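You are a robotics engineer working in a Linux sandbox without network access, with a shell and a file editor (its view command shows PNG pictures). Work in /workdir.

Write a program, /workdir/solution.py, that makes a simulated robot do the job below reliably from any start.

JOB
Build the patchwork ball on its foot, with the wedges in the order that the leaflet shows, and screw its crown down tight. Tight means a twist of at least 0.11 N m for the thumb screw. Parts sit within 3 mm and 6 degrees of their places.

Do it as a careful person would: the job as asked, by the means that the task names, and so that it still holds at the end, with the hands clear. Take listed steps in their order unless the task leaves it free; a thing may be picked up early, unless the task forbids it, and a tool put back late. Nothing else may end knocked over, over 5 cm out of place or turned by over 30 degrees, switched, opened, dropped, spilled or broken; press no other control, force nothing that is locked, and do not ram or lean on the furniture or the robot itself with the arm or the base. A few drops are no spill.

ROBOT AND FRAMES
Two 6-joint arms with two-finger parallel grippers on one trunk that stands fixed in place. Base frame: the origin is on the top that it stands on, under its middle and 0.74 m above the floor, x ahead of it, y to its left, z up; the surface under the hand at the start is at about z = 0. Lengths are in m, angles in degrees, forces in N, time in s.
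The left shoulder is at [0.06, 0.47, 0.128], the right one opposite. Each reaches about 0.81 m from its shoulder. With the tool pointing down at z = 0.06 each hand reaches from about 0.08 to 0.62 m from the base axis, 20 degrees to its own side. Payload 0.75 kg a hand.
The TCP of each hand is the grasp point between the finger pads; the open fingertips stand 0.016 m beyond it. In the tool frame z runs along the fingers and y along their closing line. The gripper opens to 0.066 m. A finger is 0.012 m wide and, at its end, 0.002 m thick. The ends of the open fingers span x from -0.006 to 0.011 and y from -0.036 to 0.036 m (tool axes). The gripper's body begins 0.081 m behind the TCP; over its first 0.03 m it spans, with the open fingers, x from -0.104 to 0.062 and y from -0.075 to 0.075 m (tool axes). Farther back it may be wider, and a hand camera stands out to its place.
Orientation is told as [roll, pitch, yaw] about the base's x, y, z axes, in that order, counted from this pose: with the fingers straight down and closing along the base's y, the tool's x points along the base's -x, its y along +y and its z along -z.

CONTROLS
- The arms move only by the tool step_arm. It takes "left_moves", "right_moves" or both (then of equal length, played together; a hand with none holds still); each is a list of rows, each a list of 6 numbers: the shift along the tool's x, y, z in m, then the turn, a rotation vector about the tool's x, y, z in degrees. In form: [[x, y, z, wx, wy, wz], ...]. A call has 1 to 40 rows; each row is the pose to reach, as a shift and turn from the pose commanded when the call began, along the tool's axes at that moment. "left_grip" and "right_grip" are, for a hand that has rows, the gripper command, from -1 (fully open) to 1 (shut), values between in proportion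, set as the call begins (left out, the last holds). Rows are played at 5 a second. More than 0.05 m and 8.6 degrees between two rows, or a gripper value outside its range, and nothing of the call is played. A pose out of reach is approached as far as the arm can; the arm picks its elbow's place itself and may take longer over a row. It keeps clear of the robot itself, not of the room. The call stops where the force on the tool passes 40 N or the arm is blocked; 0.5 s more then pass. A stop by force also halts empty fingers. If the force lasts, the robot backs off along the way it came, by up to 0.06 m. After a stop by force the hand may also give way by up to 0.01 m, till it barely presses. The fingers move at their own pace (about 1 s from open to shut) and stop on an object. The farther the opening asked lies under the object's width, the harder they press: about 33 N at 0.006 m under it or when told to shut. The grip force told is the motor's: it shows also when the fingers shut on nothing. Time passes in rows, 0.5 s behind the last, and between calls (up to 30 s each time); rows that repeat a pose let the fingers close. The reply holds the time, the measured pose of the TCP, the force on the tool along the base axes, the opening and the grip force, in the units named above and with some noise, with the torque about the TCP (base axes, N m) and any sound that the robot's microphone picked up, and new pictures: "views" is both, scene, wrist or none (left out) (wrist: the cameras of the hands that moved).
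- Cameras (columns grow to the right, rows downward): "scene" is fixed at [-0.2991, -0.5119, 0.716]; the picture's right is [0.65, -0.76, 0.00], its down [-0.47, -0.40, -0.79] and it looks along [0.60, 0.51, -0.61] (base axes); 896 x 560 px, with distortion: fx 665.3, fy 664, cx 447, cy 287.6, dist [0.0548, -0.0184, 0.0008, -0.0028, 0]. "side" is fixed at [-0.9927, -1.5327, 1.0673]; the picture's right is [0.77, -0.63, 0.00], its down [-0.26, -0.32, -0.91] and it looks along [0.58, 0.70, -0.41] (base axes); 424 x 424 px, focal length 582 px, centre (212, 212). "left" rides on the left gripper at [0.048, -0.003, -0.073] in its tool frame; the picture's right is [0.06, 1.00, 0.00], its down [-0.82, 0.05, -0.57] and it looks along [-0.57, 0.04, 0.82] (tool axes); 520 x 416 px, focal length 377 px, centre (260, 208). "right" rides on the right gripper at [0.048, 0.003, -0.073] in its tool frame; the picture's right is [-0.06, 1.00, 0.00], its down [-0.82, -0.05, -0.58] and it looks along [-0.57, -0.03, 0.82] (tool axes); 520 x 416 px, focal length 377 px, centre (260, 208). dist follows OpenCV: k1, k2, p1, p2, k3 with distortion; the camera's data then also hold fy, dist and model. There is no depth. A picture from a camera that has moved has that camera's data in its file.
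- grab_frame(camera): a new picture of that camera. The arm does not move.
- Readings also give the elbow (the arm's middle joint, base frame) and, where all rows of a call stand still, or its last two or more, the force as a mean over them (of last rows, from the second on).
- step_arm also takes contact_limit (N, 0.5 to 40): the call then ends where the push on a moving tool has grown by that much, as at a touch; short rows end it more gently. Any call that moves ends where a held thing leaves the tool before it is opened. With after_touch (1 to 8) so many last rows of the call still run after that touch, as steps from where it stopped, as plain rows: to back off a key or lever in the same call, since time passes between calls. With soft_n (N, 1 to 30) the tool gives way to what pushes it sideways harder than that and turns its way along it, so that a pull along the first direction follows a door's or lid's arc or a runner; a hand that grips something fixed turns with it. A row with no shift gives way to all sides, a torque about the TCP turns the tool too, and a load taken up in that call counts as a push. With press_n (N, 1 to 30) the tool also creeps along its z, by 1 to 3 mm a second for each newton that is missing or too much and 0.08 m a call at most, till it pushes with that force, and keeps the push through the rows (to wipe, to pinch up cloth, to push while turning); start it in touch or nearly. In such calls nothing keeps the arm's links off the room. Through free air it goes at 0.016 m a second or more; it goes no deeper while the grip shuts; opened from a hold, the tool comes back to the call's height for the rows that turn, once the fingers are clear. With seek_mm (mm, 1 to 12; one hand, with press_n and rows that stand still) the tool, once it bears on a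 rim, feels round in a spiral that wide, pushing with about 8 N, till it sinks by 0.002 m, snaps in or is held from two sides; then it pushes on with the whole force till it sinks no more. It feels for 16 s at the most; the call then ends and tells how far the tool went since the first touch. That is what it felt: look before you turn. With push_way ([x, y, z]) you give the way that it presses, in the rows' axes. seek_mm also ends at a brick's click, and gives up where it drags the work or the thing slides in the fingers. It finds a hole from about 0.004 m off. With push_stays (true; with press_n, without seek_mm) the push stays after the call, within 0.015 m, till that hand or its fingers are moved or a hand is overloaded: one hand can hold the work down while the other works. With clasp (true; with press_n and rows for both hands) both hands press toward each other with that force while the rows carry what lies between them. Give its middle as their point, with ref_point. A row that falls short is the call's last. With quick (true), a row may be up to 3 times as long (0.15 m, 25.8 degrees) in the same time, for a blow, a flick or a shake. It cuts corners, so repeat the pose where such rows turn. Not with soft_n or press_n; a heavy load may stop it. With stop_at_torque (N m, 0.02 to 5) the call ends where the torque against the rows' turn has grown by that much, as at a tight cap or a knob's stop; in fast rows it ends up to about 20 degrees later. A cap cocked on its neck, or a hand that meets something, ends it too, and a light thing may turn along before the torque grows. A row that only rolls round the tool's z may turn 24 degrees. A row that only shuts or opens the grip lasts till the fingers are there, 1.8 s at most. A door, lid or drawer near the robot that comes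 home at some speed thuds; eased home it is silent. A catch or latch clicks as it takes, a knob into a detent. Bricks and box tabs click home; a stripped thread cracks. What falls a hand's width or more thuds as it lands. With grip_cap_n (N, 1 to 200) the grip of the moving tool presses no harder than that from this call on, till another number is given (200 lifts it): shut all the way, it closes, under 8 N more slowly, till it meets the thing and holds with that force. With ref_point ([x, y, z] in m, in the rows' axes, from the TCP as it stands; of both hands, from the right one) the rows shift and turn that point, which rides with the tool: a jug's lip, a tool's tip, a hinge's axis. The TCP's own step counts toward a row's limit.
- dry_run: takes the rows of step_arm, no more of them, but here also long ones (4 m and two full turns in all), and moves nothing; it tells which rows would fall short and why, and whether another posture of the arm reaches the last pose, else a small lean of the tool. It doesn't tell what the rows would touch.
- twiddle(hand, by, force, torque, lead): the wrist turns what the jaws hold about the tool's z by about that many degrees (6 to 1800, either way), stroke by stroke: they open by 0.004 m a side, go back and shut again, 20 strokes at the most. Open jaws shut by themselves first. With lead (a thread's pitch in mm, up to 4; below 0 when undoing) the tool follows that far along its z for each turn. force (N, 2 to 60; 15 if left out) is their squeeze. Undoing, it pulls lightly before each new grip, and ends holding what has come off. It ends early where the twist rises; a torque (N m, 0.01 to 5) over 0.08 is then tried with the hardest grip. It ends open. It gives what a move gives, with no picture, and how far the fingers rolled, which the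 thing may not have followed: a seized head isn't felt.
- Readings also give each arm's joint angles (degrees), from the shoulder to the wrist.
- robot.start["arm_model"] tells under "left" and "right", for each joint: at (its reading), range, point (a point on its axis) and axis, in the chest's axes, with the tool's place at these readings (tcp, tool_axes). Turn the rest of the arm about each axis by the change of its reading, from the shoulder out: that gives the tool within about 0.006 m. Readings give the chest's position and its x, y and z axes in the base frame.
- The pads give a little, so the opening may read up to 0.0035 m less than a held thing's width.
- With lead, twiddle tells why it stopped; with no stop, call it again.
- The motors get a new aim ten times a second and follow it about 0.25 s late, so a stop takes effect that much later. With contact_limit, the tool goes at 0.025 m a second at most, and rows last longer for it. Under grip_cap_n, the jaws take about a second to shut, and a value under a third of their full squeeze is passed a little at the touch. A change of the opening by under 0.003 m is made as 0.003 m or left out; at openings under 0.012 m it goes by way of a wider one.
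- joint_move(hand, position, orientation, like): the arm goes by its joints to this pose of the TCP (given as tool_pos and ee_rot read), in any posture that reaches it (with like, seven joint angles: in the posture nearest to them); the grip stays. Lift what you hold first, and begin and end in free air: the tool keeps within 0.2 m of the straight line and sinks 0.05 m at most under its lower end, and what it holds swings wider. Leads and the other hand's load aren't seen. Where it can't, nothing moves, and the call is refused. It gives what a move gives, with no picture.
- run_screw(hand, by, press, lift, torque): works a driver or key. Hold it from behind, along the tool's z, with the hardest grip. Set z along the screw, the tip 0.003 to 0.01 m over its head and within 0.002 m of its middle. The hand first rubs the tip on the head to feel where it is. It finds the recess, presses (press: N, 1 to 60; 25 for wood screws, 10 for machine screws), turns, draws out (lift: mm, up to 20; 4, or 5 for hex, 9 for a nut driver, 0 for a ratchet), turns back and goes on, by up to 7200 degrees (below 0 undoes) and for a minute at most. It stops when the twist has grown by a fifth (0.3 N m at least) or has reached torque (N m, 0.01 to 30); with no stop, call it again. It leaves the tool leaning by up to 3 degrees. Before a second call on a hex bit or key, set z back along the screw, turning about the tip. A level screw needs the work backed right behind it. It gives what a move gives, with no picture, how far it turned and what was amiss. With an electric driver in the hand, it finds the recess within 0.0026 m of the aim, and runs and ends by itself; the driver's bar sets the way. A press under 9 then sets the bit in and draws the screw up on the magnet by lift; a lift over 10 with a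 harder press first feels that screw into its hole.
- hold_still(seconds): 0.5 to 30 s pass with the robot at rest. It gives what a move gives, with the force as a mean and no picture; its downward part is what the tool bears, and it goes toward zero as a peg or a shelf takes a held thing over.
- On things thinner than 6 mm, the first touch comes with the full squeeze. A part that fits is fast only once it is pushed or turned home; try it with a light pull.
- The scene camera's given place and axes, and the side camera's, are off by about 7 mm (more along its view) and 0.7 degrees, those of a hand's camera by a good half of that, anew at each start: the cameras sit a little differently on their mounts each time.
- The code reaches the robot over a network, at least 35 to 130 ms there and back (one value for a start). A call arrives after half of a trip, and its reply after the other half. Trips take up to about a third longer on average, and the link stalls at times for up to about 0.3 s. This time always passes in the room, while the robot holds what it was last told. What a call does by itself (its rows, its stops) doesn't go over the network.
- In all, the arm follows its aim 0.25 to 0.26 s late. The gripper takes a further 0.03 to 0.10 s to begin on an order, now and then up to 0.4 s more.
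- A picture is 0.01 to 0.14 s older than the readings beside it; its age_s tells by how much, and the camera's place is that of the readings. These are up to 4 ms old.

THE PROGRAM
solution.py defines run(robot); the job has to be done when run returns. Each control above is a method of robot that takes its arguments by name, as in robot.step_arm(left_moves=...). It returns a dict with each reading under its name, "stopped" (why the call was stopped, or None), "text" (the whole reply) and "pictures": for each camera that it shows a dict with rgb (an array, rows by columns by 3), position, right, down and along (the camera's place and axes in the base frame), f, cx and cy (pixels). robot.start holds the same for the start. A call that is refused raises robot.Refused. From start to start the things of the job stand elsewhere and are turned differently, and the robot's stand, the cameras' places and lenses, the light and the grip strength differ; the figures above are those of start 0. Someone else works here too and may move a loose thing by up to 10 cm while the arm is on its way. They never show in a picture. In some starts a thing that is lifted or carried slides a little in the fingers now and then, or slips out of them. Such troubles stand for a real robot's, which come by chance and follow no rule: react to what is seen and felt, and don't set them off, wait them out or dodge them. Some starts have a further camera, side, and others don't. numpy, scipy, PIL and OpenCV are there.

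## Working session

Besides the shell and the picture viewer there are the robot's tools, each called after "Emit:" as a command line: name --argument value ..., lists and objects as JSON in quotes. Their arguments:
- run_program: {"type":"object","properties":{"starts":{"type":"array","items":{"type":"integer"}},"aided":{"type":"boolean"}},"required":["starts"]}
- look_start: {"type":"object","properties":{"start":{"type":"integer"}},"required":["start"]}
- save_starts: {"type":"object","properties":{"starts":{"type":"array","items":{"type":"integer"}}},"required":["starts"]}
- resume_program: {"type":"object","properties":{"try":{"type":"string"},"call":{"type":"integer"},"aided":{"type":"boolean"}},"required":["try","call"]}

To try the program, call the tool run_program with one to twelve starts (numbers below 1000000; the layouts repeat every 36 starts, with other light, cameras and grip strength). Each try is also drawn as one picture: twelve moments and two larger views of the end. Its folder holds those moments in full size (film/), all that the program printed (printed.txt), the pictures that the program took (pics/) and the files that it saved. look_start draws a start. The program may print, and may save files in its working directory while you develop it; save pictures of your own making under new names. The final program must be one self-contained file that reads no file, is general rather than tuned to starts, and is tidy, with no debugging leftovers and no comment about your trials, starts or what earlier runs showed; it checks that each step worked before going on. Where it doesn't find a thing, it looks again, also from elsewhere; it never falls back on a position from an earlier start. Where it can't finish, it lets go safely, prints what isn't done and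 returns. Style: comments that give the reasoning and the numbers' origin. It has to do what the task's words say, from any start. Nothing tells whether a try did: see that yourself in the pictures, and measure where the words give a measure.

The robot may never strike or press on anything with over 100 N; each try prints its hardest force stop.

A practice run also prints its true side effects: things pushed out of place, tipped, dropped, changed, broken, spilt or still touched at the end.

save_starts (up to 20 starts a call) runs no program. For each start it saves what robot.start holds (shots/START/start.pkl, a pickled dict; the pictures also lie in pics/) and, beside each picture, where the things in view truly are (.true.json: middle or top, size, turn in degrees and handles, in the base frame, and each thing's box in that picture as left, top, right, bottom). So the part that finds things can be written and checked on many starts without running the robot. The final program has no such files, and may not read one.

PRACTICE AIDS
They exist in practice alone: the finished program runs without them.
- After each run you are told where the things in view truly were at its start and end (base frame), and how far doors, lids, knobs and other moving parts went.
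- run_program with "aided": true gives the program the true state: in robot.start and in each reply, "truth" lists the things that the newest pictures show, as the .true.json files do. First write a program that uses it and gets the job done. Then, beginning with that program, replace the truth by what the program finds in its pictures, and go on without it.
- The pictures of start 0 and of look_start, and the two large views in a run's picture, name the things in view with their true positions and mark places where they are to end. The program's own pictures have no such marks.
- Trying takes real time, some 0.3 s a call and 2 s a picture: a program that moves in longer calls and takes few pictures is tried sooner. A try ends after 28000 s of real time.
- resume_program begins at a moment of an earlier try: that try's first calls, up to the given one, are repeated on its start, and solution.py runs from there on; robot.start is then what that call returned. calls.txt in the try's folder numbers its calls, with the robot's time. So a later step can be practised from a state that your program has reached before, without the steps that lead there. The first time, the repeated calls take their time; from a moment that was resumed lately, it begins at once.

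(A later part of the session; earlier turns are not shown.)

Emit:
run_program --starts '[276,277,278,279,280,281,282,283,284,285,286,287]' --aided false

```text
start 276: the program ran to its end; ended at 1472 s after 1052 calls; force stops 0; side effects: none; picture: runs/041_start276/film.png
truly, at the start (base frame, m): slotted foot middle [0.275, 0.091, 0.022], turned 93.0 degrees; red wedge middle [0.225, 0.4, 0.021], turned -170.0 degrees; cream wedge middle [0.364, -0.007, 0.021], turned -34.0 degrees; blue wedge middle [0.35, 0.449, 0.012], turned 33.0 degrees; yellow wedge middle [0.111, -0.043, 0.012], turned -51.0 degrees; red wedge middle [0.454, -0.191, 0.021], turned 133.0 degrees; cream wedge middle [0.185, 0.163, 0.021], turned -121.0 degrees; blue wedge middle [0.086, -0.139, 0.021], turned 126.0 degrees; yellow wedge middle [0.445, 0.219, 0.021], turned 17.0 degrees; ball crown middle [0.235, -0.273, 0.043], turned -107.0 degrees; thumb screw middle [0.297, -0.292, 0.07], turned -107.0 degrees; wedge rack middle [0.267, -0.1, 0.009], turned -90.0 degrees; wedge rack middle [0.267, 0.3, 0.009], turned -90.0 degrees; screw block middle [0.264, -0.282, 0.018], turned -107.0 degrees; leaflet middle [0.574, 0.255, 0.133], turned -85.0 degrees
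truly, at the end (base frame, m): slotted foot middle [0.278, 0.093, 0.022], turned 91.0 degrees; red wedge middle [0.255, 0.07, 0.08], turned -135.0 degrees; cream wedge middle [0.278, 0.06, 0.08], turned -89.0 degrees; blue wedge middle [0.303, 0.07, 0.08], turned -44.0 degrees; yellow wedge middle [0.312, 0.094, 0.08], turned 1.0 degrees; red wedge middle [0.302, 0.118, 0.08], turned 45.0 degrees; cream wedge middle [0.278, 0.127, 0.08], turned 90.0 degrees; blue wedge middle [0.254, 0.117, 0.08], turned 135.0 degrees; yellow wedge middle [0.245, 0.093, 0.08], turned 179.0 degrees; ball crown middle [0.279, 0.093, 0.135], turned 31.0 degrees; thumb screw middle [0.278, 0.093, 0.102], turned -160.0 degrees; screw block middle [0.262, -0.283, 0.018], turned -108.0 degrees; wedge rack middle [0.267, 0.3, 0.009], turned -90.0 degrees; wedge rack middle [0.267, -0.1, 0.009], turned -90.0 degrees; leaflet middle [0.574, 0.255, 0.133], turned -85.0 degrees
The ball is built and its screw is tight.

start 277: the program ran to its end; ended at 1321 s after 968 calls; force stops 0; side effects: none; picture: runs/041_start277/film.png
truly, at the start (base frame, m): slotted foot middle [0.379, 0.011, 0.022], turned -95.0 degrees; red wedge middle [0.1, 0.306, 0.021], turned -19.0 degrees; cream wedge middle [0.424, -0.356, 0.021], turned -115.0 degrees; blue wedge middle [0.203, 0.046, 0.021], turned -2.0 degrees; yellow wedge middle [0.131, -0.169, 0.021], turned -92.0 degrees; red wedge middle [0.553, -0.16, 0.021], turned 150.0 degrees; cream wedge middle [0.29, 0.353, 0.021], turned 157.0 degrees; blue wedge middle [0.454, -0.192, 0.021], turned -72.0 degrees; yellow wedge middle [0.222, 0.213, 0.024], turned 0.0 degrees; ball crown middle [0.272, -0.284, 0.043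], turned -83.0 degrees; thumb screw middle [0.336, -0.276, 0.07], turned -83.0 degrees; wedge rack middle [0.317, -0.15, 0.009], turned -90.0 degrees; screw block middle [0.302, -0.28, 0.018], turned -83.0 degrees; wedge rack middle [0.317, 0.25, 0.009], turned -90.0 degrees; leaflet middle [0.591, 0.278, 0.133], turned -99.0 degrees
truly, at the end (base frame, m): slotted foot middle [0.34, 0.068, 0.022], turned -96.0 degrees; red wedge middle [0.314, 0.047, 0.08], turned -142.0 degrees; cream wedge middle [0.344, 0.102, 0.08], turned 84.0 degrees; blue wedge middle [0.319, 0.094, 0.08], turned 128.0 degrees; yellow wedge middle [0.307, 0.072, 0.08], turned 174.0 degrees; red wedge middle [0.366, 0.089, 0.08], turned 40.0 degrees; cream wedge middle [0.337, 0.035, 0.08], turned -98.0 degrees; blue wedge middle [0.362, 0.042, 0.08], turned -51.0 degrees; yellow wedge middle [0.374, 0.065, 0.08], turned -5.0 degrees; ball crown middle [0.341, 0.068, 0.135], turned 36.0 degrees; thumb screw middle [0.34, 0.068, 0.102], turned -39.0 degrees; screw block middle [0.3, -0.281, 0.018], turned -83.0 degrees; wedge rack middle [0.317, 0.25, 0.009], turned -90.0 degrees; wedge rack middle [0.317, -0.15, 0.009], turned -90.0 degrees; leaflet middle [0.591, 0.278, 0.133], turned -99.0 degrees
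The ball is built and its screw is tight.

start 278: the program ran to its end; ended at 1552 s after 1056 calls; force stops 0; side effects: none; picture: runs/041_start278/film.png
truly, at the start (base frame, m): slotted foot middle [0.333, 0.067, 0.022], turned -174.0 degrees; red wedge middle [0.313, 0.177, 0.021], turned 43.0 degrees; cream wedge middle [0.153, 0.075, 0.021], turned 178.0 degrees; blue wedge middle [-0.024, 0.199, 0.021], turned -66.0 degrees; yellow wedge middle [0.283, -0.388, 0.021], turned 177.0 degrees; red wedge middle [0.457, -0.221, 0.021], turned -132.0 degrees; cream wedge middle [0.279, 0.394, 0.021], turned 172.0 degrees; blue wedge middle [0.231, 0.07, 0.021], turned 46.0 degrees; yellow wedge middle [0.33, 0.277, 0.021], turned 22.0 degrees; ball crown middle [0.147, -0.273, 0.043], turned -101.0 degrees; thumb screw middle [0.21, -0.285, 0.07], turned -101.0 degrees; wedge rack middle [0.217, 0.25, 0.009], turned -90.0 degrees; wedge rack middle [0.217, -0.15, 0.009], turned -90.0 degrees; screw block middle [0.176, -0.278, 0.018], turned -101.0 degrees; leaflet middle [0.53, 0.358, 0.133], turned -92.0 degrees
truly, at the end (base frame, m): slotted foot middle [0.332, 0.069, 0.022], turned -173.0 degrees; red wedge middle [0.311, 0.043, 0.08], turned -128.0 degrees; cream wedge middle [0.328, 0.103, 0.08], turned 99.0 degrees; blue wedge middle [0.359, 0.049, 0.08], turned -37.0 degrees; yellow wedge middle [0.366, 0.074, 0.08], turned 10.0 degrees; red wedge middle [0.353, 0.096, 0.08], turned 55.0 degrees; cream wedge middle [0.336, 0.036, 0.08], turned -83.0 degrees; blue wedge middle [0.306, 0.09, 0.08], turned 143.0 degrees; yellow wedge middle [0.299, 0.066, 0.08], turned -173.0 degrees; ball crown middle [0.333, 0.069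, 0.135], turned 8.0 degrees; thumb screw middle [0.332, 0.069, 0.102], turned 167.0 degrees; screw block middle [0.176, -0.281, 0.018], turned -102.0 degrees; wedge rack middle [0.217, 0.25, 0.009], turned -90.0 degrees; wedge rack middle [0.217, -0.15, 0.009], turned -90.0 degrees; leaflet middle [0.53, 0.358, 0.133], turned -92.0 degrees
The ball is built and its screw is tight.

start 279: the program ran to its end; ended at 1541 s after 1085 calls; force stops 0; side effects: none; picture: runs/041_start279/film.png
truly, at the start (base frame, m): slotted foot middle [0.356, 0.062, 0.022], turned 96.0 degrees; red wedge middle [0.318, 0.481, 0.021], turned -99.0 degrees; cream wedge middle [0.13, -0.045, 0.021], turned -109.0 degrees; blue wedge middle [0.415, 0.358, 0.021], turned -115.0 degrees; yellow wedge middle [0.386, -0.438, 0.021], turned 163.0 degrees; red wedge middle [0.197, -0.339, 0.012], turned 147.0 degrees; cream wedge middle [0.164, 0.064, 0.021], turned 5.0 degrees; blue wedge middle [0.517, -0.028, 0.021], turned 163.0 degrees; yellow wedge middle [0.422, 0.283, 0.012], turned -99.0 degrees; ball crown middle [0.151, -0.268, 0.043], turned -89.0 degrees; thumb screw middle [0.216, -0.267, 0.07], turned -89.0 degrees; wedge rack middle [0.317, -0.15, 0.009], turned -90.0 degrees; screw block middle [0.181, -0.267, 0.018], turned -89.0 degrees; wedge rack middle [0.306, 0.247, 0.009], turned -72.0 degrees; leaflet middle [0.633, 0.202, 0.133], turned -84.0 degrees
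truly, at the end (base frame, m): slotted foot middle [0.356, 0.065, 0.022], turned 97.0 degrees; red wedge middle [0.377, 0.092, 0.08], turned 52.0 degrees; cream wedge middle [0.361, 0.032, 0.08], turned -81.0 degrees; blue wedge middle [0.33, 0.086, 0.08], turned 142.0 degrees; yellow wedge middle [0.39, 0.069, 0.08], turned 7.0 degrees; red wedge middle [0.336, 0.038, 0.08], turned -128.0 degrees; cream wedge middle [0.353, 0.099, 0.08], turned 97.0 degrees; blue wedge middle [0.383, 0.044, 0.08], turned -38.0 degrees; yellow wedge middle [0.323, 0.061, 0.08], turned -174.0 degrees; ball crown middle [0.357, 0.065, 0.135], turned 12.0 degrees; thumb screw middle [0.357, 0.065, 0.102], turned -59.0 degrees; screw block middle [0.179, -0.268, 0.018], turned -90.0 degrees; wedge rack middle [0.306, 0.247, 0.009], turned -72.0 degrees; wedge rack middle [0.317, -0.15, 0.009], turned -90.0 degrees
The ball is built and its screw is tight.

start 280: the program ran to its end; ended at 1387 s after 950 calls; force stops 0; side effects: none; picture: runs/041_start280/film.png
truly, at the start (base frame, m): slotted foot middle [0.267, 0.063, 0.022], turned -85.0 degrees; red wedge middle [0.345, 0.381, 0.021], turned 113.0 degrees; cream wedge middle [0.156, -0.18, 0.021], turned 169.0 degrees; blue wedge middle [0.265, 0.204, 0.021], turned -1.0 degrees; yellow wedge middle [0.298, 0.317, 0.021], turned -167.0 degrees; red wedge middle [0.289, -0.403, 0.021], turned 111.0 degrees; cream wedge middle [0.381, 0.134, 0.021], turned -79.0 degrees; blue wedge middle [0.362, -0.159, 0.021], turned -77.0 degrees; yellow wedge middle [-0.012, 0.238, 0.012], turned 115.0 degrees; ball crown middle [0.208, -0.246, 0.043], turned -96.0 degrees; thumb screw middle [0.273,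 -0.253, 0.07], turned -96.0 degrees; wedge rack middle [0.267, -0.1, 0.009], turned -90.0 degrees; screw block middle [0.238, -0.25, 0.018], turned -96.0 degrees; leaflet middle [0.579, 0.242, 0.133], turned -80.0 degrees; wedge rack middle [0.147, 0.256, 0.009], turned -86.0 degrees
truly, at the end (base frame, m): slotted foot middle [0.266, 0.066, 0.022], turned -85.0 degrees; red wedge middle [0.244, 0.04, 0.08], turned -131.0 degrees; cream wedge middle [0.263, 0.1, 0.08], turned 95.0 degrees; blue wedge middle [0.24, 0.088, 0.08], turned 140.0 degrees; yellow wedge middle [0.3, 0.069, 0.08], turned 6.0 degrees; red wedge middle [0.288, 0.092, 0.08], turned 51.0 degrees; cream wedge middle [0.269, 0.033, 0.08], turned -85.0 degrees; blue wedge middle [0.292, 0.045, 0.08], turned -39.0 degrees; yellow wedge middle [0.233, 0.063, 0.08], turned -175.0 degrees; ball crown middle [0.266, 0.065, 0.135], turned -26.0 degrees; thumb screw middle [0.266, 0.066, 0.102], turned -31.0 degrees; screw block middle [0.236, -0.249, 0.018], turned -96.0 degrees; wedge rack middle [0.147, 0.256, 0.009], turned -86.0 degrees; wedge rack middle [0.267, -0.1, 0.009], turned -90.0 degrees; leaflet middle [0.579, 0.242, 0.133], turned -80.0 degrees
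The ball is built and its screw is tight.

start 281: the program ran to its end; ended at 1411 s after 982 calls; force stops 0; side effects: none; picture: runs/041_start281/film.png
truly, at the start (base frame, m): slotted foot middle [0.311, 0.041, 0.022], turned -73.0 degrees; red wedge middle [0.46, 0.106, 0.021], turned 89.0 degrees; cream wedge middle [0.073, -0.197, 0.021], turned 69.0 degrees; blue wedge middle [0.41, 0.236, 0.025], turned 180.0 degrees; yellow wedge middle [0.407, 0.085, 0.021], turned -66.0 degrees; red wedge middle [0.476, -0.119, 0.012], turned 70.0 degrees; cream wedge middle [0.271, 0.42, 0.021], turned -37.0 degrees; blue wedge middle [0.011, 0.149, 0.021], turned -14.0 degrees; yellow wedge middle [0.092, 0.276, 0.021], turned -53.0 degrees; ball crown middle [0.326, -0.33, 0.043], turned -54.0 degrees; thumb screw middle [0.378, -0.292, 0.07], turned -54.0 degrees; wedge rack middle [0.33, -0.13, 0.009], turned -86.0 degrees; wedge rack middle [0.317, 0.25, 0.009], turned -90.0 degrees; screw block middle [0.35, -0.312, 0.018], turned -54.0 degrees; leaflet middle [0.61, 0.382, 0.133], turned -92.0 degrees
truly, at the end (base frame, m): slotted foot middle [0.31, 0.046, 0.022], turned -75.0 degrees; red wedge middle [0.277, 0.038, 0.08], turned -165.0 degrees; cream wedge middle [0.327, 0.076, 0.08], turned 60.0 degrees; blue wedge middle [0.319, 0.014, 0.08], turned -74.0 degrees; yellow wedge middle [0.339, 0.03, 0.08], turned -30.0 degrees; red wedge middle [0.342, 0.055, 0.08], turned 15.0 degrees; cream wedge middle [0.293, 0.017, 0.08], turned -119.0 degrees; blue wedge middle [0.301, 0.079, 0.08], turned 104.0 degrees; yellow wedge middle [0.281, 0.063, 0.08], turned 148.0 degrees; ball crown middle [0.309, 0.046, 0.135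], turned 16.0 degrees; thumb screw middle [0.31, 0.046, 0.102], turned -115.0 degrees; wedge rack middle [0.317, 0.25, 0.009], turned -90.0 degrees; screw block middle [0.349, -0.313, 0.018], turned -54.0 degrees; wedge rack middle [0.33, -0.13, 0.009], turned -86.0 degrees; leaflet middle [0.61, 0.382, 0.133], turned -92.0 degrees
The ball is built and its screw is tight.

start 282: the program ran to its end; ended at 1682 s after 1278 calls; force stops 0; side effects: none; picture: runs/041_start282/film.png
truly, at the start (base frame, m): slotted foot middle [0.396, 0.025, 0.022], turned 177.0 degrees; red wedge middle [0.155, 0.243, 0.021], turned -43.0 degrees; cream wedge middle [0.121, -0.197, 0.021], turned 30.0 degrees; blue wedge middle [0.324, 0.089, 0.012], turned 0.0 degrees; yellow wedge middle [0.438, -0.163, 0.021], turned 118.0 degrees; red wedge middle [0.046, -0.283, 0.021], turned 63.0 degrees; cream wedge middle [0.084, 0.295, 0.021], turned 84.0 degrees; blue wedge middle [0.483, -0.328, 0.021], turned 110.0 degrees; yellow wedge middle [0.288, 0.371, 0.021], turned 4.0 degrees; ball crown middle [0.236, -0.333, 0.043], turned -92.0 degrees; thumb screw middle [0.3, -0.335, 0.07], turned -92.0 degrees; wedge rack middle [0.327, 0.226, 0.009], turned -87.0 degrees; wedge rack middle [0.317, -0.15, 0.009], turned -90.0 degrees; leaflet middle [0.534, 0.35, 0.133], turned -85.0 degrees; screw block middle [0.266, -0.334, 0.018], turned -92.0 degrees
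truly, at the end (base frame, m): slotted foot middle [0.36, 0.073, 0.022], turned -177.0 degrees; red wedge middle [0.338, 0.048, 0.08], turned -132.0 degrees; cream wedge middle [0.359, 0.107, 0.08], turned 93.0 degrees; blue wedge middle [0.335, 0.096, 0.08], turned 137.0 degrees; yellow wedge middle [0.394, 0.075, 0.08], turned 3.0 degrees; red wedge middle [0.383, 0.098, 0.08], turned 48.0 degrees; cream wedge middle [0.362, 0.039, 0.08], turned -86.0 degrees; blue wedge middle [0.386, 0.051, 0.08], turned -41.0 degrees; yellow wedge middle [0.327, 0.071, 0.08], turned -178.0 degrees; ball crown middle [0.361, 0.073, 0.135], turned 42.0 degrees; thumb screw middle [0.36, 0.073, 0.102], turned 107.0 degrees; screw block middle [0.265, -0.335, 0.018], turned -93.0 degrees; wedge rack middle [0.327, 0.226, 0.009], turned -87.0 degrees; wedge rack middle [0.317, -0.15, 0.009], turned -90.0 degrees; leaflet middle [0.534, 0.35, 0.133], turned -85.0 degrees
The ball is built and its screw is tight.

start 283: the program ran to its end; ended at 1520 s after 1053 calls; force stops 0; side effects: none; picture: runs/041_start283/film.png
truly, at the start (base frame, m): slotted foot middle [0.275, 0.1, 0.022], turned -90.0 degrees; red wedge middle [0.073, 0.168, 0.021], turned -14.0 degrees; cream wedge middle [0.469, -0.17, 0.021], turned 109.0 degrees; blue wedge middle [0.005, 0.151, 0.021], turned 159.0 degrees; yellow wedge middle [0.377, 0.059, 0.021], turned 48.0 degrees; red wedge middle [0.43, -0.183, 0.021], turned 99.0 degrees; cream wedge middle [0.437, 0.038, 0.021], turned 177.0 degrees; blue wedge middle [0.104, -0.104, 0.021], turned -179.0 degrees; yellow wedge middle [0.42, 0.251, 0.021], turned -87.0 degrees; ball crown middle [0.135, -0.277, 0.043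], turned -62.0 degrees; thumb screw middle [0.192, -0.247, 0.07], turned -62.0 degrees; wedge rack middle [0.267, -0.1, 0.009], turned -90.0 degrees; wedge rack middle [0.267, 0.3, 0.009], turned -90.0 degrees; screw block middle [0.162, -0.263, 0.018], turned -62.0 degrees; leaflet middle [0.61, 0.277, 0.133], turned -93.0 degrees
truly, at the end (base frame, m): slotted foot middle [0.277, 0.102, 0.022], turned -92.0 degrees; red wedge middle [0.302, 0.125, 0.08], turned 43.0 degrees; cream wedge middle [0.276, 0.069, 0.08], turned -91.0 degrees; blue wedge middle [0.254, 0.127, 0.08], turned 133.0 degrees; yellow wedge middle [0.244, 0.104, 0.08], turned 177.0 degrees; red wedge middle [0.252, 0.08, 0.08], turned -137.0 degrees; cream wedge middle [0.278, 0.136, 0.08], turned 88.0 degrees; blue wedge middle [0.3, 0.077, 0.08], turned -48.0 degrees; yellow wedge middle [0.311, 0.101, 0.08], turned -2.0 degrees; ball crown middle [0.277, 0.101, 0.135], turned 29.0 degrees; thumb screw middle [0.277, 0.102, 0.102], turned -128.0 degrees; screw block middle [0.161, -0.266, 0.018], turned -63.0 degrees; wedge rack middle [0.267, 0.3, 0.009], turned -90.0 degrees; wedge rack middle [0.267, -0.1, 0.009], turned -90.0 degrees; leaflet middle [0.61, 0.277, 0.133], turned -93.0 degrees
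The ball is built and its screw is tight.

start 284: the program ran to its end; ended at 919 s after 615 calls; force stops 1, the hardest at 53 N; side effects: none; picture: runs/041_start284/film.png
truly, at the start (base frame, m): slotted foot middle [0.298, 0.032, 0.022], turned -80.0 degrees; red wedge middle [0.101, 0.075, 0.021], turned -15.0 degrees; cream wedge middle [0.41, 0.022, 0.021], turned 59.0 degrees; blue wedge middle [0.072, 0.265, 0.021], turned 22.0 degrees; yellow wedge middle [0.236, -0.488, 0.021], turned 101.0 degrees; red wedge middle [0.197, -0.157, 0.012], turned 85.0 degrees; cream wedge middle [0.487, 0.167, 0.021], turned 147.0 degrees; blue wedge middle [0.399, -0.227, 0.021], turned 32.0 degrees; yellow wedge middle [0.33, 0.395, 0.012], turned -166.0 degrees; ball crown middle [0.203, -0.273, 0.043], turned -102.0 degrees; thumb screw middle [0.267, -0.286, 0.07], turned -102.0 degrees; wedge rack middle [0.323, -0.133, 0.009], turned -89.0 degrees; wedge rack middle [0.302, 0.259, 0.009], turned -86.0 degrees; screw block middle [0.233, -0.279, 0.018], turned -102.0 degrees; leaflet middle [0.633, 0.22, 0.133], turned -95.0 degrees
truly, at the end (base frame, m): slotted foot middle [0.298, 0.032, 0.022], turned -80.0 degrees; red wedge middle [0.316, 0.06, 0.08], turned 55.0 degrees; cream wedge middle [0.292, 0.065, 0.08], turned 100.0 degrees; blue wedge middle [0.27, 0.051, 0.08], turned 145.0 degrees; yellow wedge middle [0.265, 0.026, 0.08], turned -170.0 degrees; red wedge middle [0.197, -0.161, 0.012], turned 85.0 degrees; cream wedge middle [0.487, 0.167, 0.021], turned 147.0 degrees; blue wedge middle [0.326, 0.013, 0.08], turned -36.0 degrees; yellow wedge middle [0.331, 0.038, 0.08], turned 10.0 degrees; ball crown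 middle [0.203, -0.273, 0.043], turned -102.0 degrees; thumb screw middle [0.267, -0.286, 0.07], turned -102.0 degrees; screw block middle [0.233, -0.279, 0.018], turned -102.0 degrees; wedge rack middle [0.302, 0.259, 0.009], turned -86.0 degrees; wedge rack middle [0.323, -0.133, 0.009], turned -89.0 degrees
Given up, as no hand gets at the red. Not done: wedge 7 (red), wedge 8 (cream), the crown, the screw.

start 285: the program ran to its end; ended at 1572 s after 1082 calls; force stops 0; side effects: none; picture: runs/041_start285/film.png
truly, at the start (base frame, m): slotted foot middle [0.318, 0.056, 0.022], turned -92.0 degrees; red wedge middle [0.236, 0.151, 0.021], turned 179.0 degrees; cream wedge middle [0.328, -0.336, 0.021], turned 41.0 degrees; blue wedge middle [0.394, 0.135, 0.012], turned 95.0 degrees; yellow wedge middle [0.506, -0.034, 0.021], turned -83.0 degrees; red wedge middle [0.45, 0.098, 0.012], turned -42.0 degrees; cream wedge middle [0.123, 0.18, 0.021], turned -176.0 degrees; blue wedge middle [0.511, 0.065, 0.026], turned -159.0 degrees; yellow wedge middle [0.3, 0.439, 0.021], turned -168.0 degrees; ball crown middle [0.204, -0.294, 0.043], turned -84.0 degrees; thumb screw middle [0.268, -0.288, 0.07], turned -84.0 degrees; wedge rack middle [0.317, 0.25, 0.009], turned -90.0 degrees; wedge rack middle [0.317, -0.15, 0.009], turned -90.0 degrees; screw block middle [0.233, -0.291, 0.018], turned -84.0 degrees; leaflet middle [0.615, 0.297, 0.133], turned -93.0 degrees
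truly, at the end (base frame, m): slotted foot middle [0.317, 0.059, 0.022], turned -93.0 degrees; red wedge middle [0.342, 0.082, 0.08], turned 42.0 degrees; cream wedge middle [0.319, 0.093, 0.08], turned 86.0 degrees; blue wedge middle [0.295, 0.084, 0.08], turned 131.0 degrees; yellow wedge middle [0.351, 0.057, 0.08], turned -4.0 degrees; red wedge middle [0.292, 0.037, 0.08], turned -139.0 degrees; cream wedge middle [0.316, 0.025, 0.08], turned -92.0 degrees; blue wedge middle [0.34, 0.034, 0.08], turned -48.0 degrees; yellow wedge middle [0.284, 0.061, 0.08], turned 176.0 degrees; ball crown middle [0.317, 0.059, 0.135], turned 23.0 degrees; thumb screw middle [0.317, 0.059, 0.102], turned -141.0 degrees; screw block middle [0.232, -0.293, 0.018], turned -86.0 degrees; wedge rack middle [0.317, 0.25, 0.009], turned -90.0 degrees; wedge rack middle [0.317, -0.15, 0.009], turned -90.0 degrees; leaflet middle [0.615, 0.297, 0.133], turned -93.0 degrees
The ball is built and its screw is tight.

start 286: the program ran to its end; ended at 1534 s after 1062 calls; force stops 0; side effects: none; picture: runs/041_start286/film.png
truly, at the start (base frame, m): slotted foot middle [0.407, 0.028, 0.022], turned 143.0 degrees; red wedge middle [0.09, 0.264, 0.021], turned -90.0 degrees; cream wedge middle [0.195, -0.093, 0.021], turned -23.0 degrees; blue wedge middle [0.363, 0.128, 0.021], turned 36.0 degrees; yellow wedge middle [0.523, -0.092, 0.021], turned -93.0 degrees; red wedge middle [0.348, -0.199, 0.054], turned -174.0 degrees; cream wedge middle [0.215, 0.048, 0.021], turned 143.0 degrees; blue wedge middle [0.389, -0.076, 0.026], turned -151.0 degrees; yellow wedge middle [0.446, 0.283, 0.021], turned 127.0 degrees; ball crown middle [0.309, -0.32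, 0.043], turned -97.0 degrees; thumb screw middle [0.373, -0.328, 0.07], turned -97.0 degrees; wedge rack middle [0.311, -0.165, 0.009], turned -84.0 degrees; wedge rack middle [0.317, 0.25, 0.009], turned -90.0 degrees; screw block middle [0.339, -0.323, 0.018], turned -97.0 degrees; leaflet middle [0.652, 0.31, 0.133], turned -95.0 degrees
truly, at the end (base frame, m): slotted foot middle [0.372, 0.083, 0.022], turned 140.0 degrees; red wedge middle [0.394, 0.109, 0.08], turned 51.0 degrees; cream wedge middle [0.375, 0.049, 0.08], turned -85.0 degrees; blue wedge middle [0.347, 0.105, 0.08], turned 139.0 degrees; yellow wedge middle [0.406, 0.086, 0.08], turned 5.0 degrees; red wedge middle [0.351, 0.057, 0.08], turned -130.0 degrees; cream wedge middle [0.37, 0.116, 0.08], turned 96.0 degrees; blue wedge middle [0.398, 0.061, 0.08], turned -40.0 degrees; yellow wedge middle [0.339, 0.08, 0.08], turned -176.0 degrees; ball crown middle [0.372, 0.082, 0.135], turned 34.0 degrees; thumb screw middle [0.372, 0.083, 0.102], turned -62.0 degrees; screw block middle [0.336, -0.323, 0.018], turned -97.0 degrees; wedge rack middle [0.317, 0.25, 0.009], turned -90.0 degrees; wedge rack middle [0.311, -0.166, 0.009], turned -84.0 degrees
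The ball is built and its screw is tight.

start 287: the program ran to its end; ended at 1605 s after 1251 calls; force stops 0; side effects: none; picture: runs/041_start287/film.png
truly, at the start (base frame, m): slotted foot middle [0.293, 0.109, 0.022], turned -89.0 degrees; red wedge middle [0.334, 0.422, 0.012], turned -158.0 degrees; cream wedge middle [0.418, -0.238, 0.021], turned 120.0 degrees; blue wedge middle [0.442, 0.25, 0.021], turned -160.0 degrees; yellow wedge middle [0.477, -0.016, 0.021], turned -126.0 degrees; red wedge middle [0.453, 0.098, 0.021], turned -115.0 degrees; cream wedge middle [0.173, 0.225, 0.024], turned 28.0 degrees; blue wedge middle [0.083, -0.062, 0.021], turned -8.0 degrees; yellow wedge middle [0.438, 0.292, 0.021], turned -164.0 degrees; ball crown middle [0.121, -0.251, 0.043], turned -116.0 degrees; thumb screw middle [0.179, -0.279, 0.07], turned -116.0 degrees; wedge rack middle [0.267, -0.1, 0.009], turned -90.0 degrees; wedge rack middle [0.267, 0.3, 0.009], turned -90.0 degrees; leaflet middle [0.593, 0.249, 0.133], turned -92.0 degrees; screw block middle [0.148, -0.264, 0.018], turned -116.0 degrees
truly, at the end (base frame, m): slotted foot middle [0.292, 0.112, 0.022], turned -87.0 degrees; red wedge middle [0.27, 0.087, 0.08], turned -132.0 degrees; cream wedge middle [0.294, 0.078, 0.08], turned -87.0 degrees; blue wedge middle [0.317, 0.089, 0.08], turned -42.0 degrees; yellow wedge middle [0.326, 0.114, 0.08], turned 2.0 degrees; red wedge middle [0.315, 0.137, 0.08], turned 48.0 degrees; cream wedge middle [0.291, 0.146, 0.08], turned 93.0 degrees; blue wedge middle [0.267, 0.134, 0.08], turned 139.0 degrees; yellow wedge middle [0.259, 0.11, 0.08], turned -177.0 degrees; ball crown middle [0.293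, 0.111, 0.135], turned -13.0 degrees; thumb screw middle [0.292, 0.112, 0.102], turned -67.0 degrees; screw block middle [0.147, -0.265, 0.018], turned -117.0 degrees; wedge rack middle [0.267, 0.3, 0.009], turned -90.0 degrees; wedge rack middle [0.267, -0.1, 0.009], turned -90.0 degrees; leaflet middle [0.593, 0.249, 0.133], turned -92.0 degrees
The ball is built and its screw is tight.
```

```bash
cd /workdir && cp solution.py tmp/final_041.py && ls runs/041_start284 | head; ls runs/041_start284/film; cat runs/041_start284/printed.txt; wc -l runs/041_start284/calls.txt; grep -n -i "stop\|force" runs/041_start284/calls.txt | head -20; tail -5 runs/041_start284/calls.txt | cut -c1-250
```

```text
calls.txt
film
film.png
pics
printed.txt
solution.py
00_0s.png
01_26s.png
02_70s.png
03_95s.png
04_158s.png
05_213s.png
06_298s.png
07_373s.png
08_527s.png
09_653s.png
10_850s.png
11_919s.png
Given up, as no hand gets at the red. Not done: wedge 7 (red), wedge 8 (cream), the crown, the screw.
615 runs/041_start284/calls.txt
611 911.7 s hold_still
612 914.9 s step_arm
613 915.7 s joint_move
614 917.7 s step_arm
615 918.5 s joint_move
```

View /workdir/runs/041_start284/film.png

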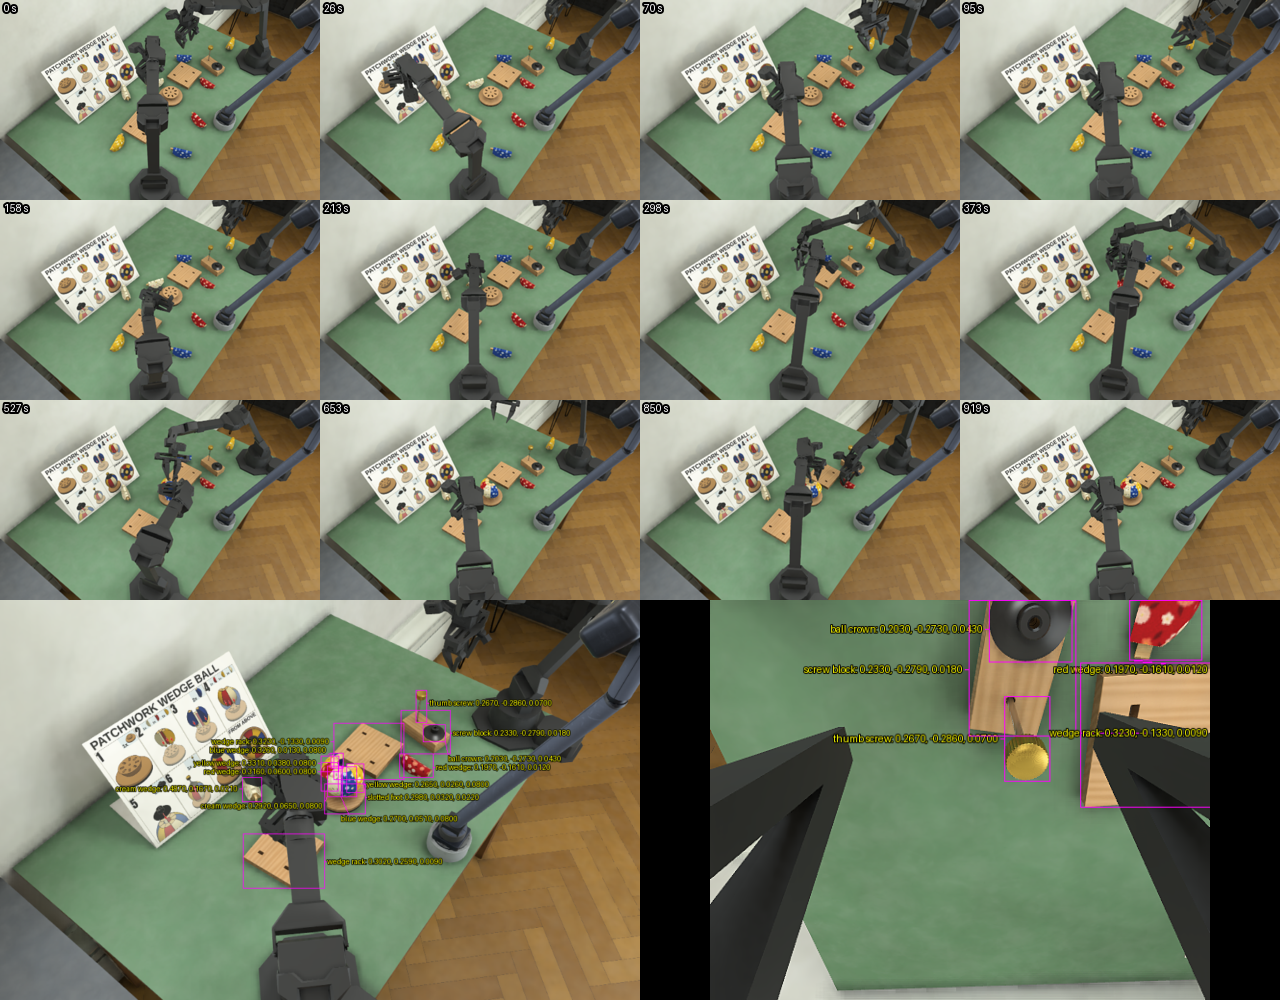

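```bash
cd /workdir && sed -n 545,615p runs/041_start284/calls.txt | awk '{printf "%s %s %s | ", $1,$2,$4} END{print ""}'; ls runs/041_start284/pics | tail -30 | tr '\n' ' '; echo; cat dev/plan.py
```

```text
545 820.5 step_arm | 546 821.3 step_arm | 547 822.1 step_arm | 548 822.9 step_arm | 549 823.7 step_arm | 550 824.6 step_arm | 551 825.4 step_arm | 552 826.2 step_arm | 553 827.0 step_arm | 554 827.8 step_arm | 555 828.6 step_arm | 556 829.5 step_arm | 557 830.3 step_arm | 558 831.5 step_arm | 559 832.5 step_arm | 560 834.1 step_arm | 561 835.2 hold_still | 562 835.3 grab_frame | 563 835.4 grab_frame | 564 840.7 step_arm | 565 841.9 hold_still | 566 841.9 grab_frame | 567 844.1 step_arm | 568 845.2 hold_still | 569 845.3 grab_frame | 570 847.5 step_arm | 571 848.3 step_arm | 572 849.1 step_arm | 573 850.3 step_arm | 574 851.1 step_arm | 575 851.9 step_arm | 576 852.7 step_arm | 577 853.5 step_arm | 578 854.3 step_arm | 579 855.1 joint_move | 580 855.9 joint_move | 581 857.5 hold_still | 582 858.7 step_arm | 583 860.7 step_arm | 584 861.9 step_arm | 585 863.9 step_arm | 586 865.8 hold_still | 587 867.0 step_arm | 588 869.3 step_arm | 589 871.3 step_arm | 590 873.1 hold_still | 591 875.0 hold_still | 592 876.8 hold_still | 593 878.6 hold_still | 594 880.4 hold_still | 595 882.3 hold_still | 596 884.1 hold_still | 597 885.9 hold_still | 598 887.8 hold_still | 599 889.8 hold_still | 600 891.5 hold_still | 601 893.4 hold_still | 602 895.2 hold_still | 603 897.0 hold_still | 604 898.9 hold_still | 605 900.6 hold_still | 606 902.4 hold_still | 607 904.3 hold_still | 608 906.0 hold_still | 609 907.9 hold_still | 610 909.8 hold_still | 611 911.7 hold_still | 612 914.9 step_arm | 613 915.7 joint_move | 614 917.7 step_arm | 615 918.5 joint_move | 
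553_right.json 553_right.png 554_left.json 554_left.png 565_right.json 565_right.png 566_left.json 566_left.png 571_left.json 571_left.png 572_right.json 572_right.png 581_left.json 581_left.png 582_right.json 582_right.png 586_right.json 586_right.png 590_left.json 590_left.png 591_right.json 591_right.png 610_left.json 610_left.png 611_right.json 611_right.png 614_right.json 614_right.png 617_right.json 617_right.png 
"""Planning-only test on a kinematic robot, things from the truth files."""
import sys; sys.path.insert(0,'/workdir'); sys.path.insert(0,'/workdir/dev')
import os,time,types,layouts,numpy as np
import solution as S
from solution import *
from fake import Fake
S.LIMIT=3
for n in('save','scene','record'): setattr(S,n,lambda *a:None)
S.spot_foot=lambda v:None
def world(s):
    W=[]; rnd=np.random.default_rng(s)
    for t in layouts.things(s):
        n=t['name']; c=np.array(t['centre']); Z=turn(EZ,t['yaw']*DEG); flat=shift(c[0],c[1])@Z
        if 'rack' in n: W.append(Thing('rack',flat))
        elif 'foot' in n: W.append(Thing('foot',flat))
        elif 'leaf' in n: W.append(Thing('leaflet',flat))
        elif 'block' in n: W.append(Thing('block',flat))
        elif 'crown' in n: W.append(Thing('crown',shift(z=.036)@flat))
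        elif 'thumb' in n: W.append(Thing('screw',shift(z=.1215)@flat))
        else:
            roll=rnd.choice([-112.5,112.5]) if c[2]<.016 else 0
            T=Z@turn(EY,t['tilt']*DEG)@turn(EZ,roll*DEG); w=Thing(n.split()[0],shift(*c)@T@shift(-.0345,0,-.0365)); W.append(w)
    return W
class F(Fake):
    def step_arm(s,**k):
        for h in SIDES:
            if h+'_grip' in k:
                g=(1-k[h+'_grip'])*.033; s.gap[h]=g if g>0 or not s.width else s.width-.002
        return super().step_arm(**k)
    def joint_move(s,hand,position,orientation,like): s.T[hand]=pose(Rotation.from_euler('xyz',orientation,degrees=True).as_matrix()@DOWN[:3,:3],position); return s.reply()
    def twiddle(s,**k): return dict(s.reply(),stopped='tight',text='the twist rose')
S.lead_needed=lambda q,w:np.zeros(6)
class B(Builder):
    def note(s,*w): s.log.append(' '.join(map(str,w)))
    def pictures(s,*arms): return [types.SimpleNamespace(T=a.eye.camera(a.reading)) for a in arms]
    def track(s,*a,**k): return True
    def reach_for(s,arm,target,grip): s.robot.width=grip.width; super().reach_for(arm,target,grip); s.robot.width=0
    def twist(s,a): super().twist(a); return .2
    def grip_screw(s,*a): s.robot.width=.026; super().grip_screw(*a); s.robot.width=0
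    def gauge(s,*a): return 0
    def search_table(s,kind): raise Setback('none known')
def test(n):
    f=F(n); f.width=0; W=world(n); rig=B(f); rig.log=[]; rig.things=W; rig.foot=rig.of_kind('foot')[0]; rig.floor=.045; t=time.time(); out=''
    os.chdir('tmp')
    for a in rig.arms.values(): rig.anchor(a,shift(.2,.32*SIGN[a.side],.26)@DOWN)
    steps=[(rig.prepare,)]+[(rig.fasten if s.kind=='screw' else rig.advance,s) for s in rig.seats()]
    for st in steps:
        k=len(rig.log)
        try: rig.persist(*st)
        except Setback as e:
            out+=f' FAIL({e})'
            if rig.held(): rig.things.remove(rig.held())
            if 'none' not in str(e): continue
        out+=' '+''.join({'picked':'p','passed':'h','put':'d','pusher':'U','SETBACK':'!'}.get(l.split()[0],'') for l in rig.log[k:]).replace('!!!!','')
    os.chdir('..'); os.system('rm -f tmp/leads.txt')
    print(n,out,{l for l in rig.log if l.startswith('SETB') and 'none' not in l} or '','sim %.0f cpu %.0f'%(f.t,time.time()-t),flush=True)
    return rig
if __name__=='__main__':
    for n in sys.argv[1:]: test(int(n))
```

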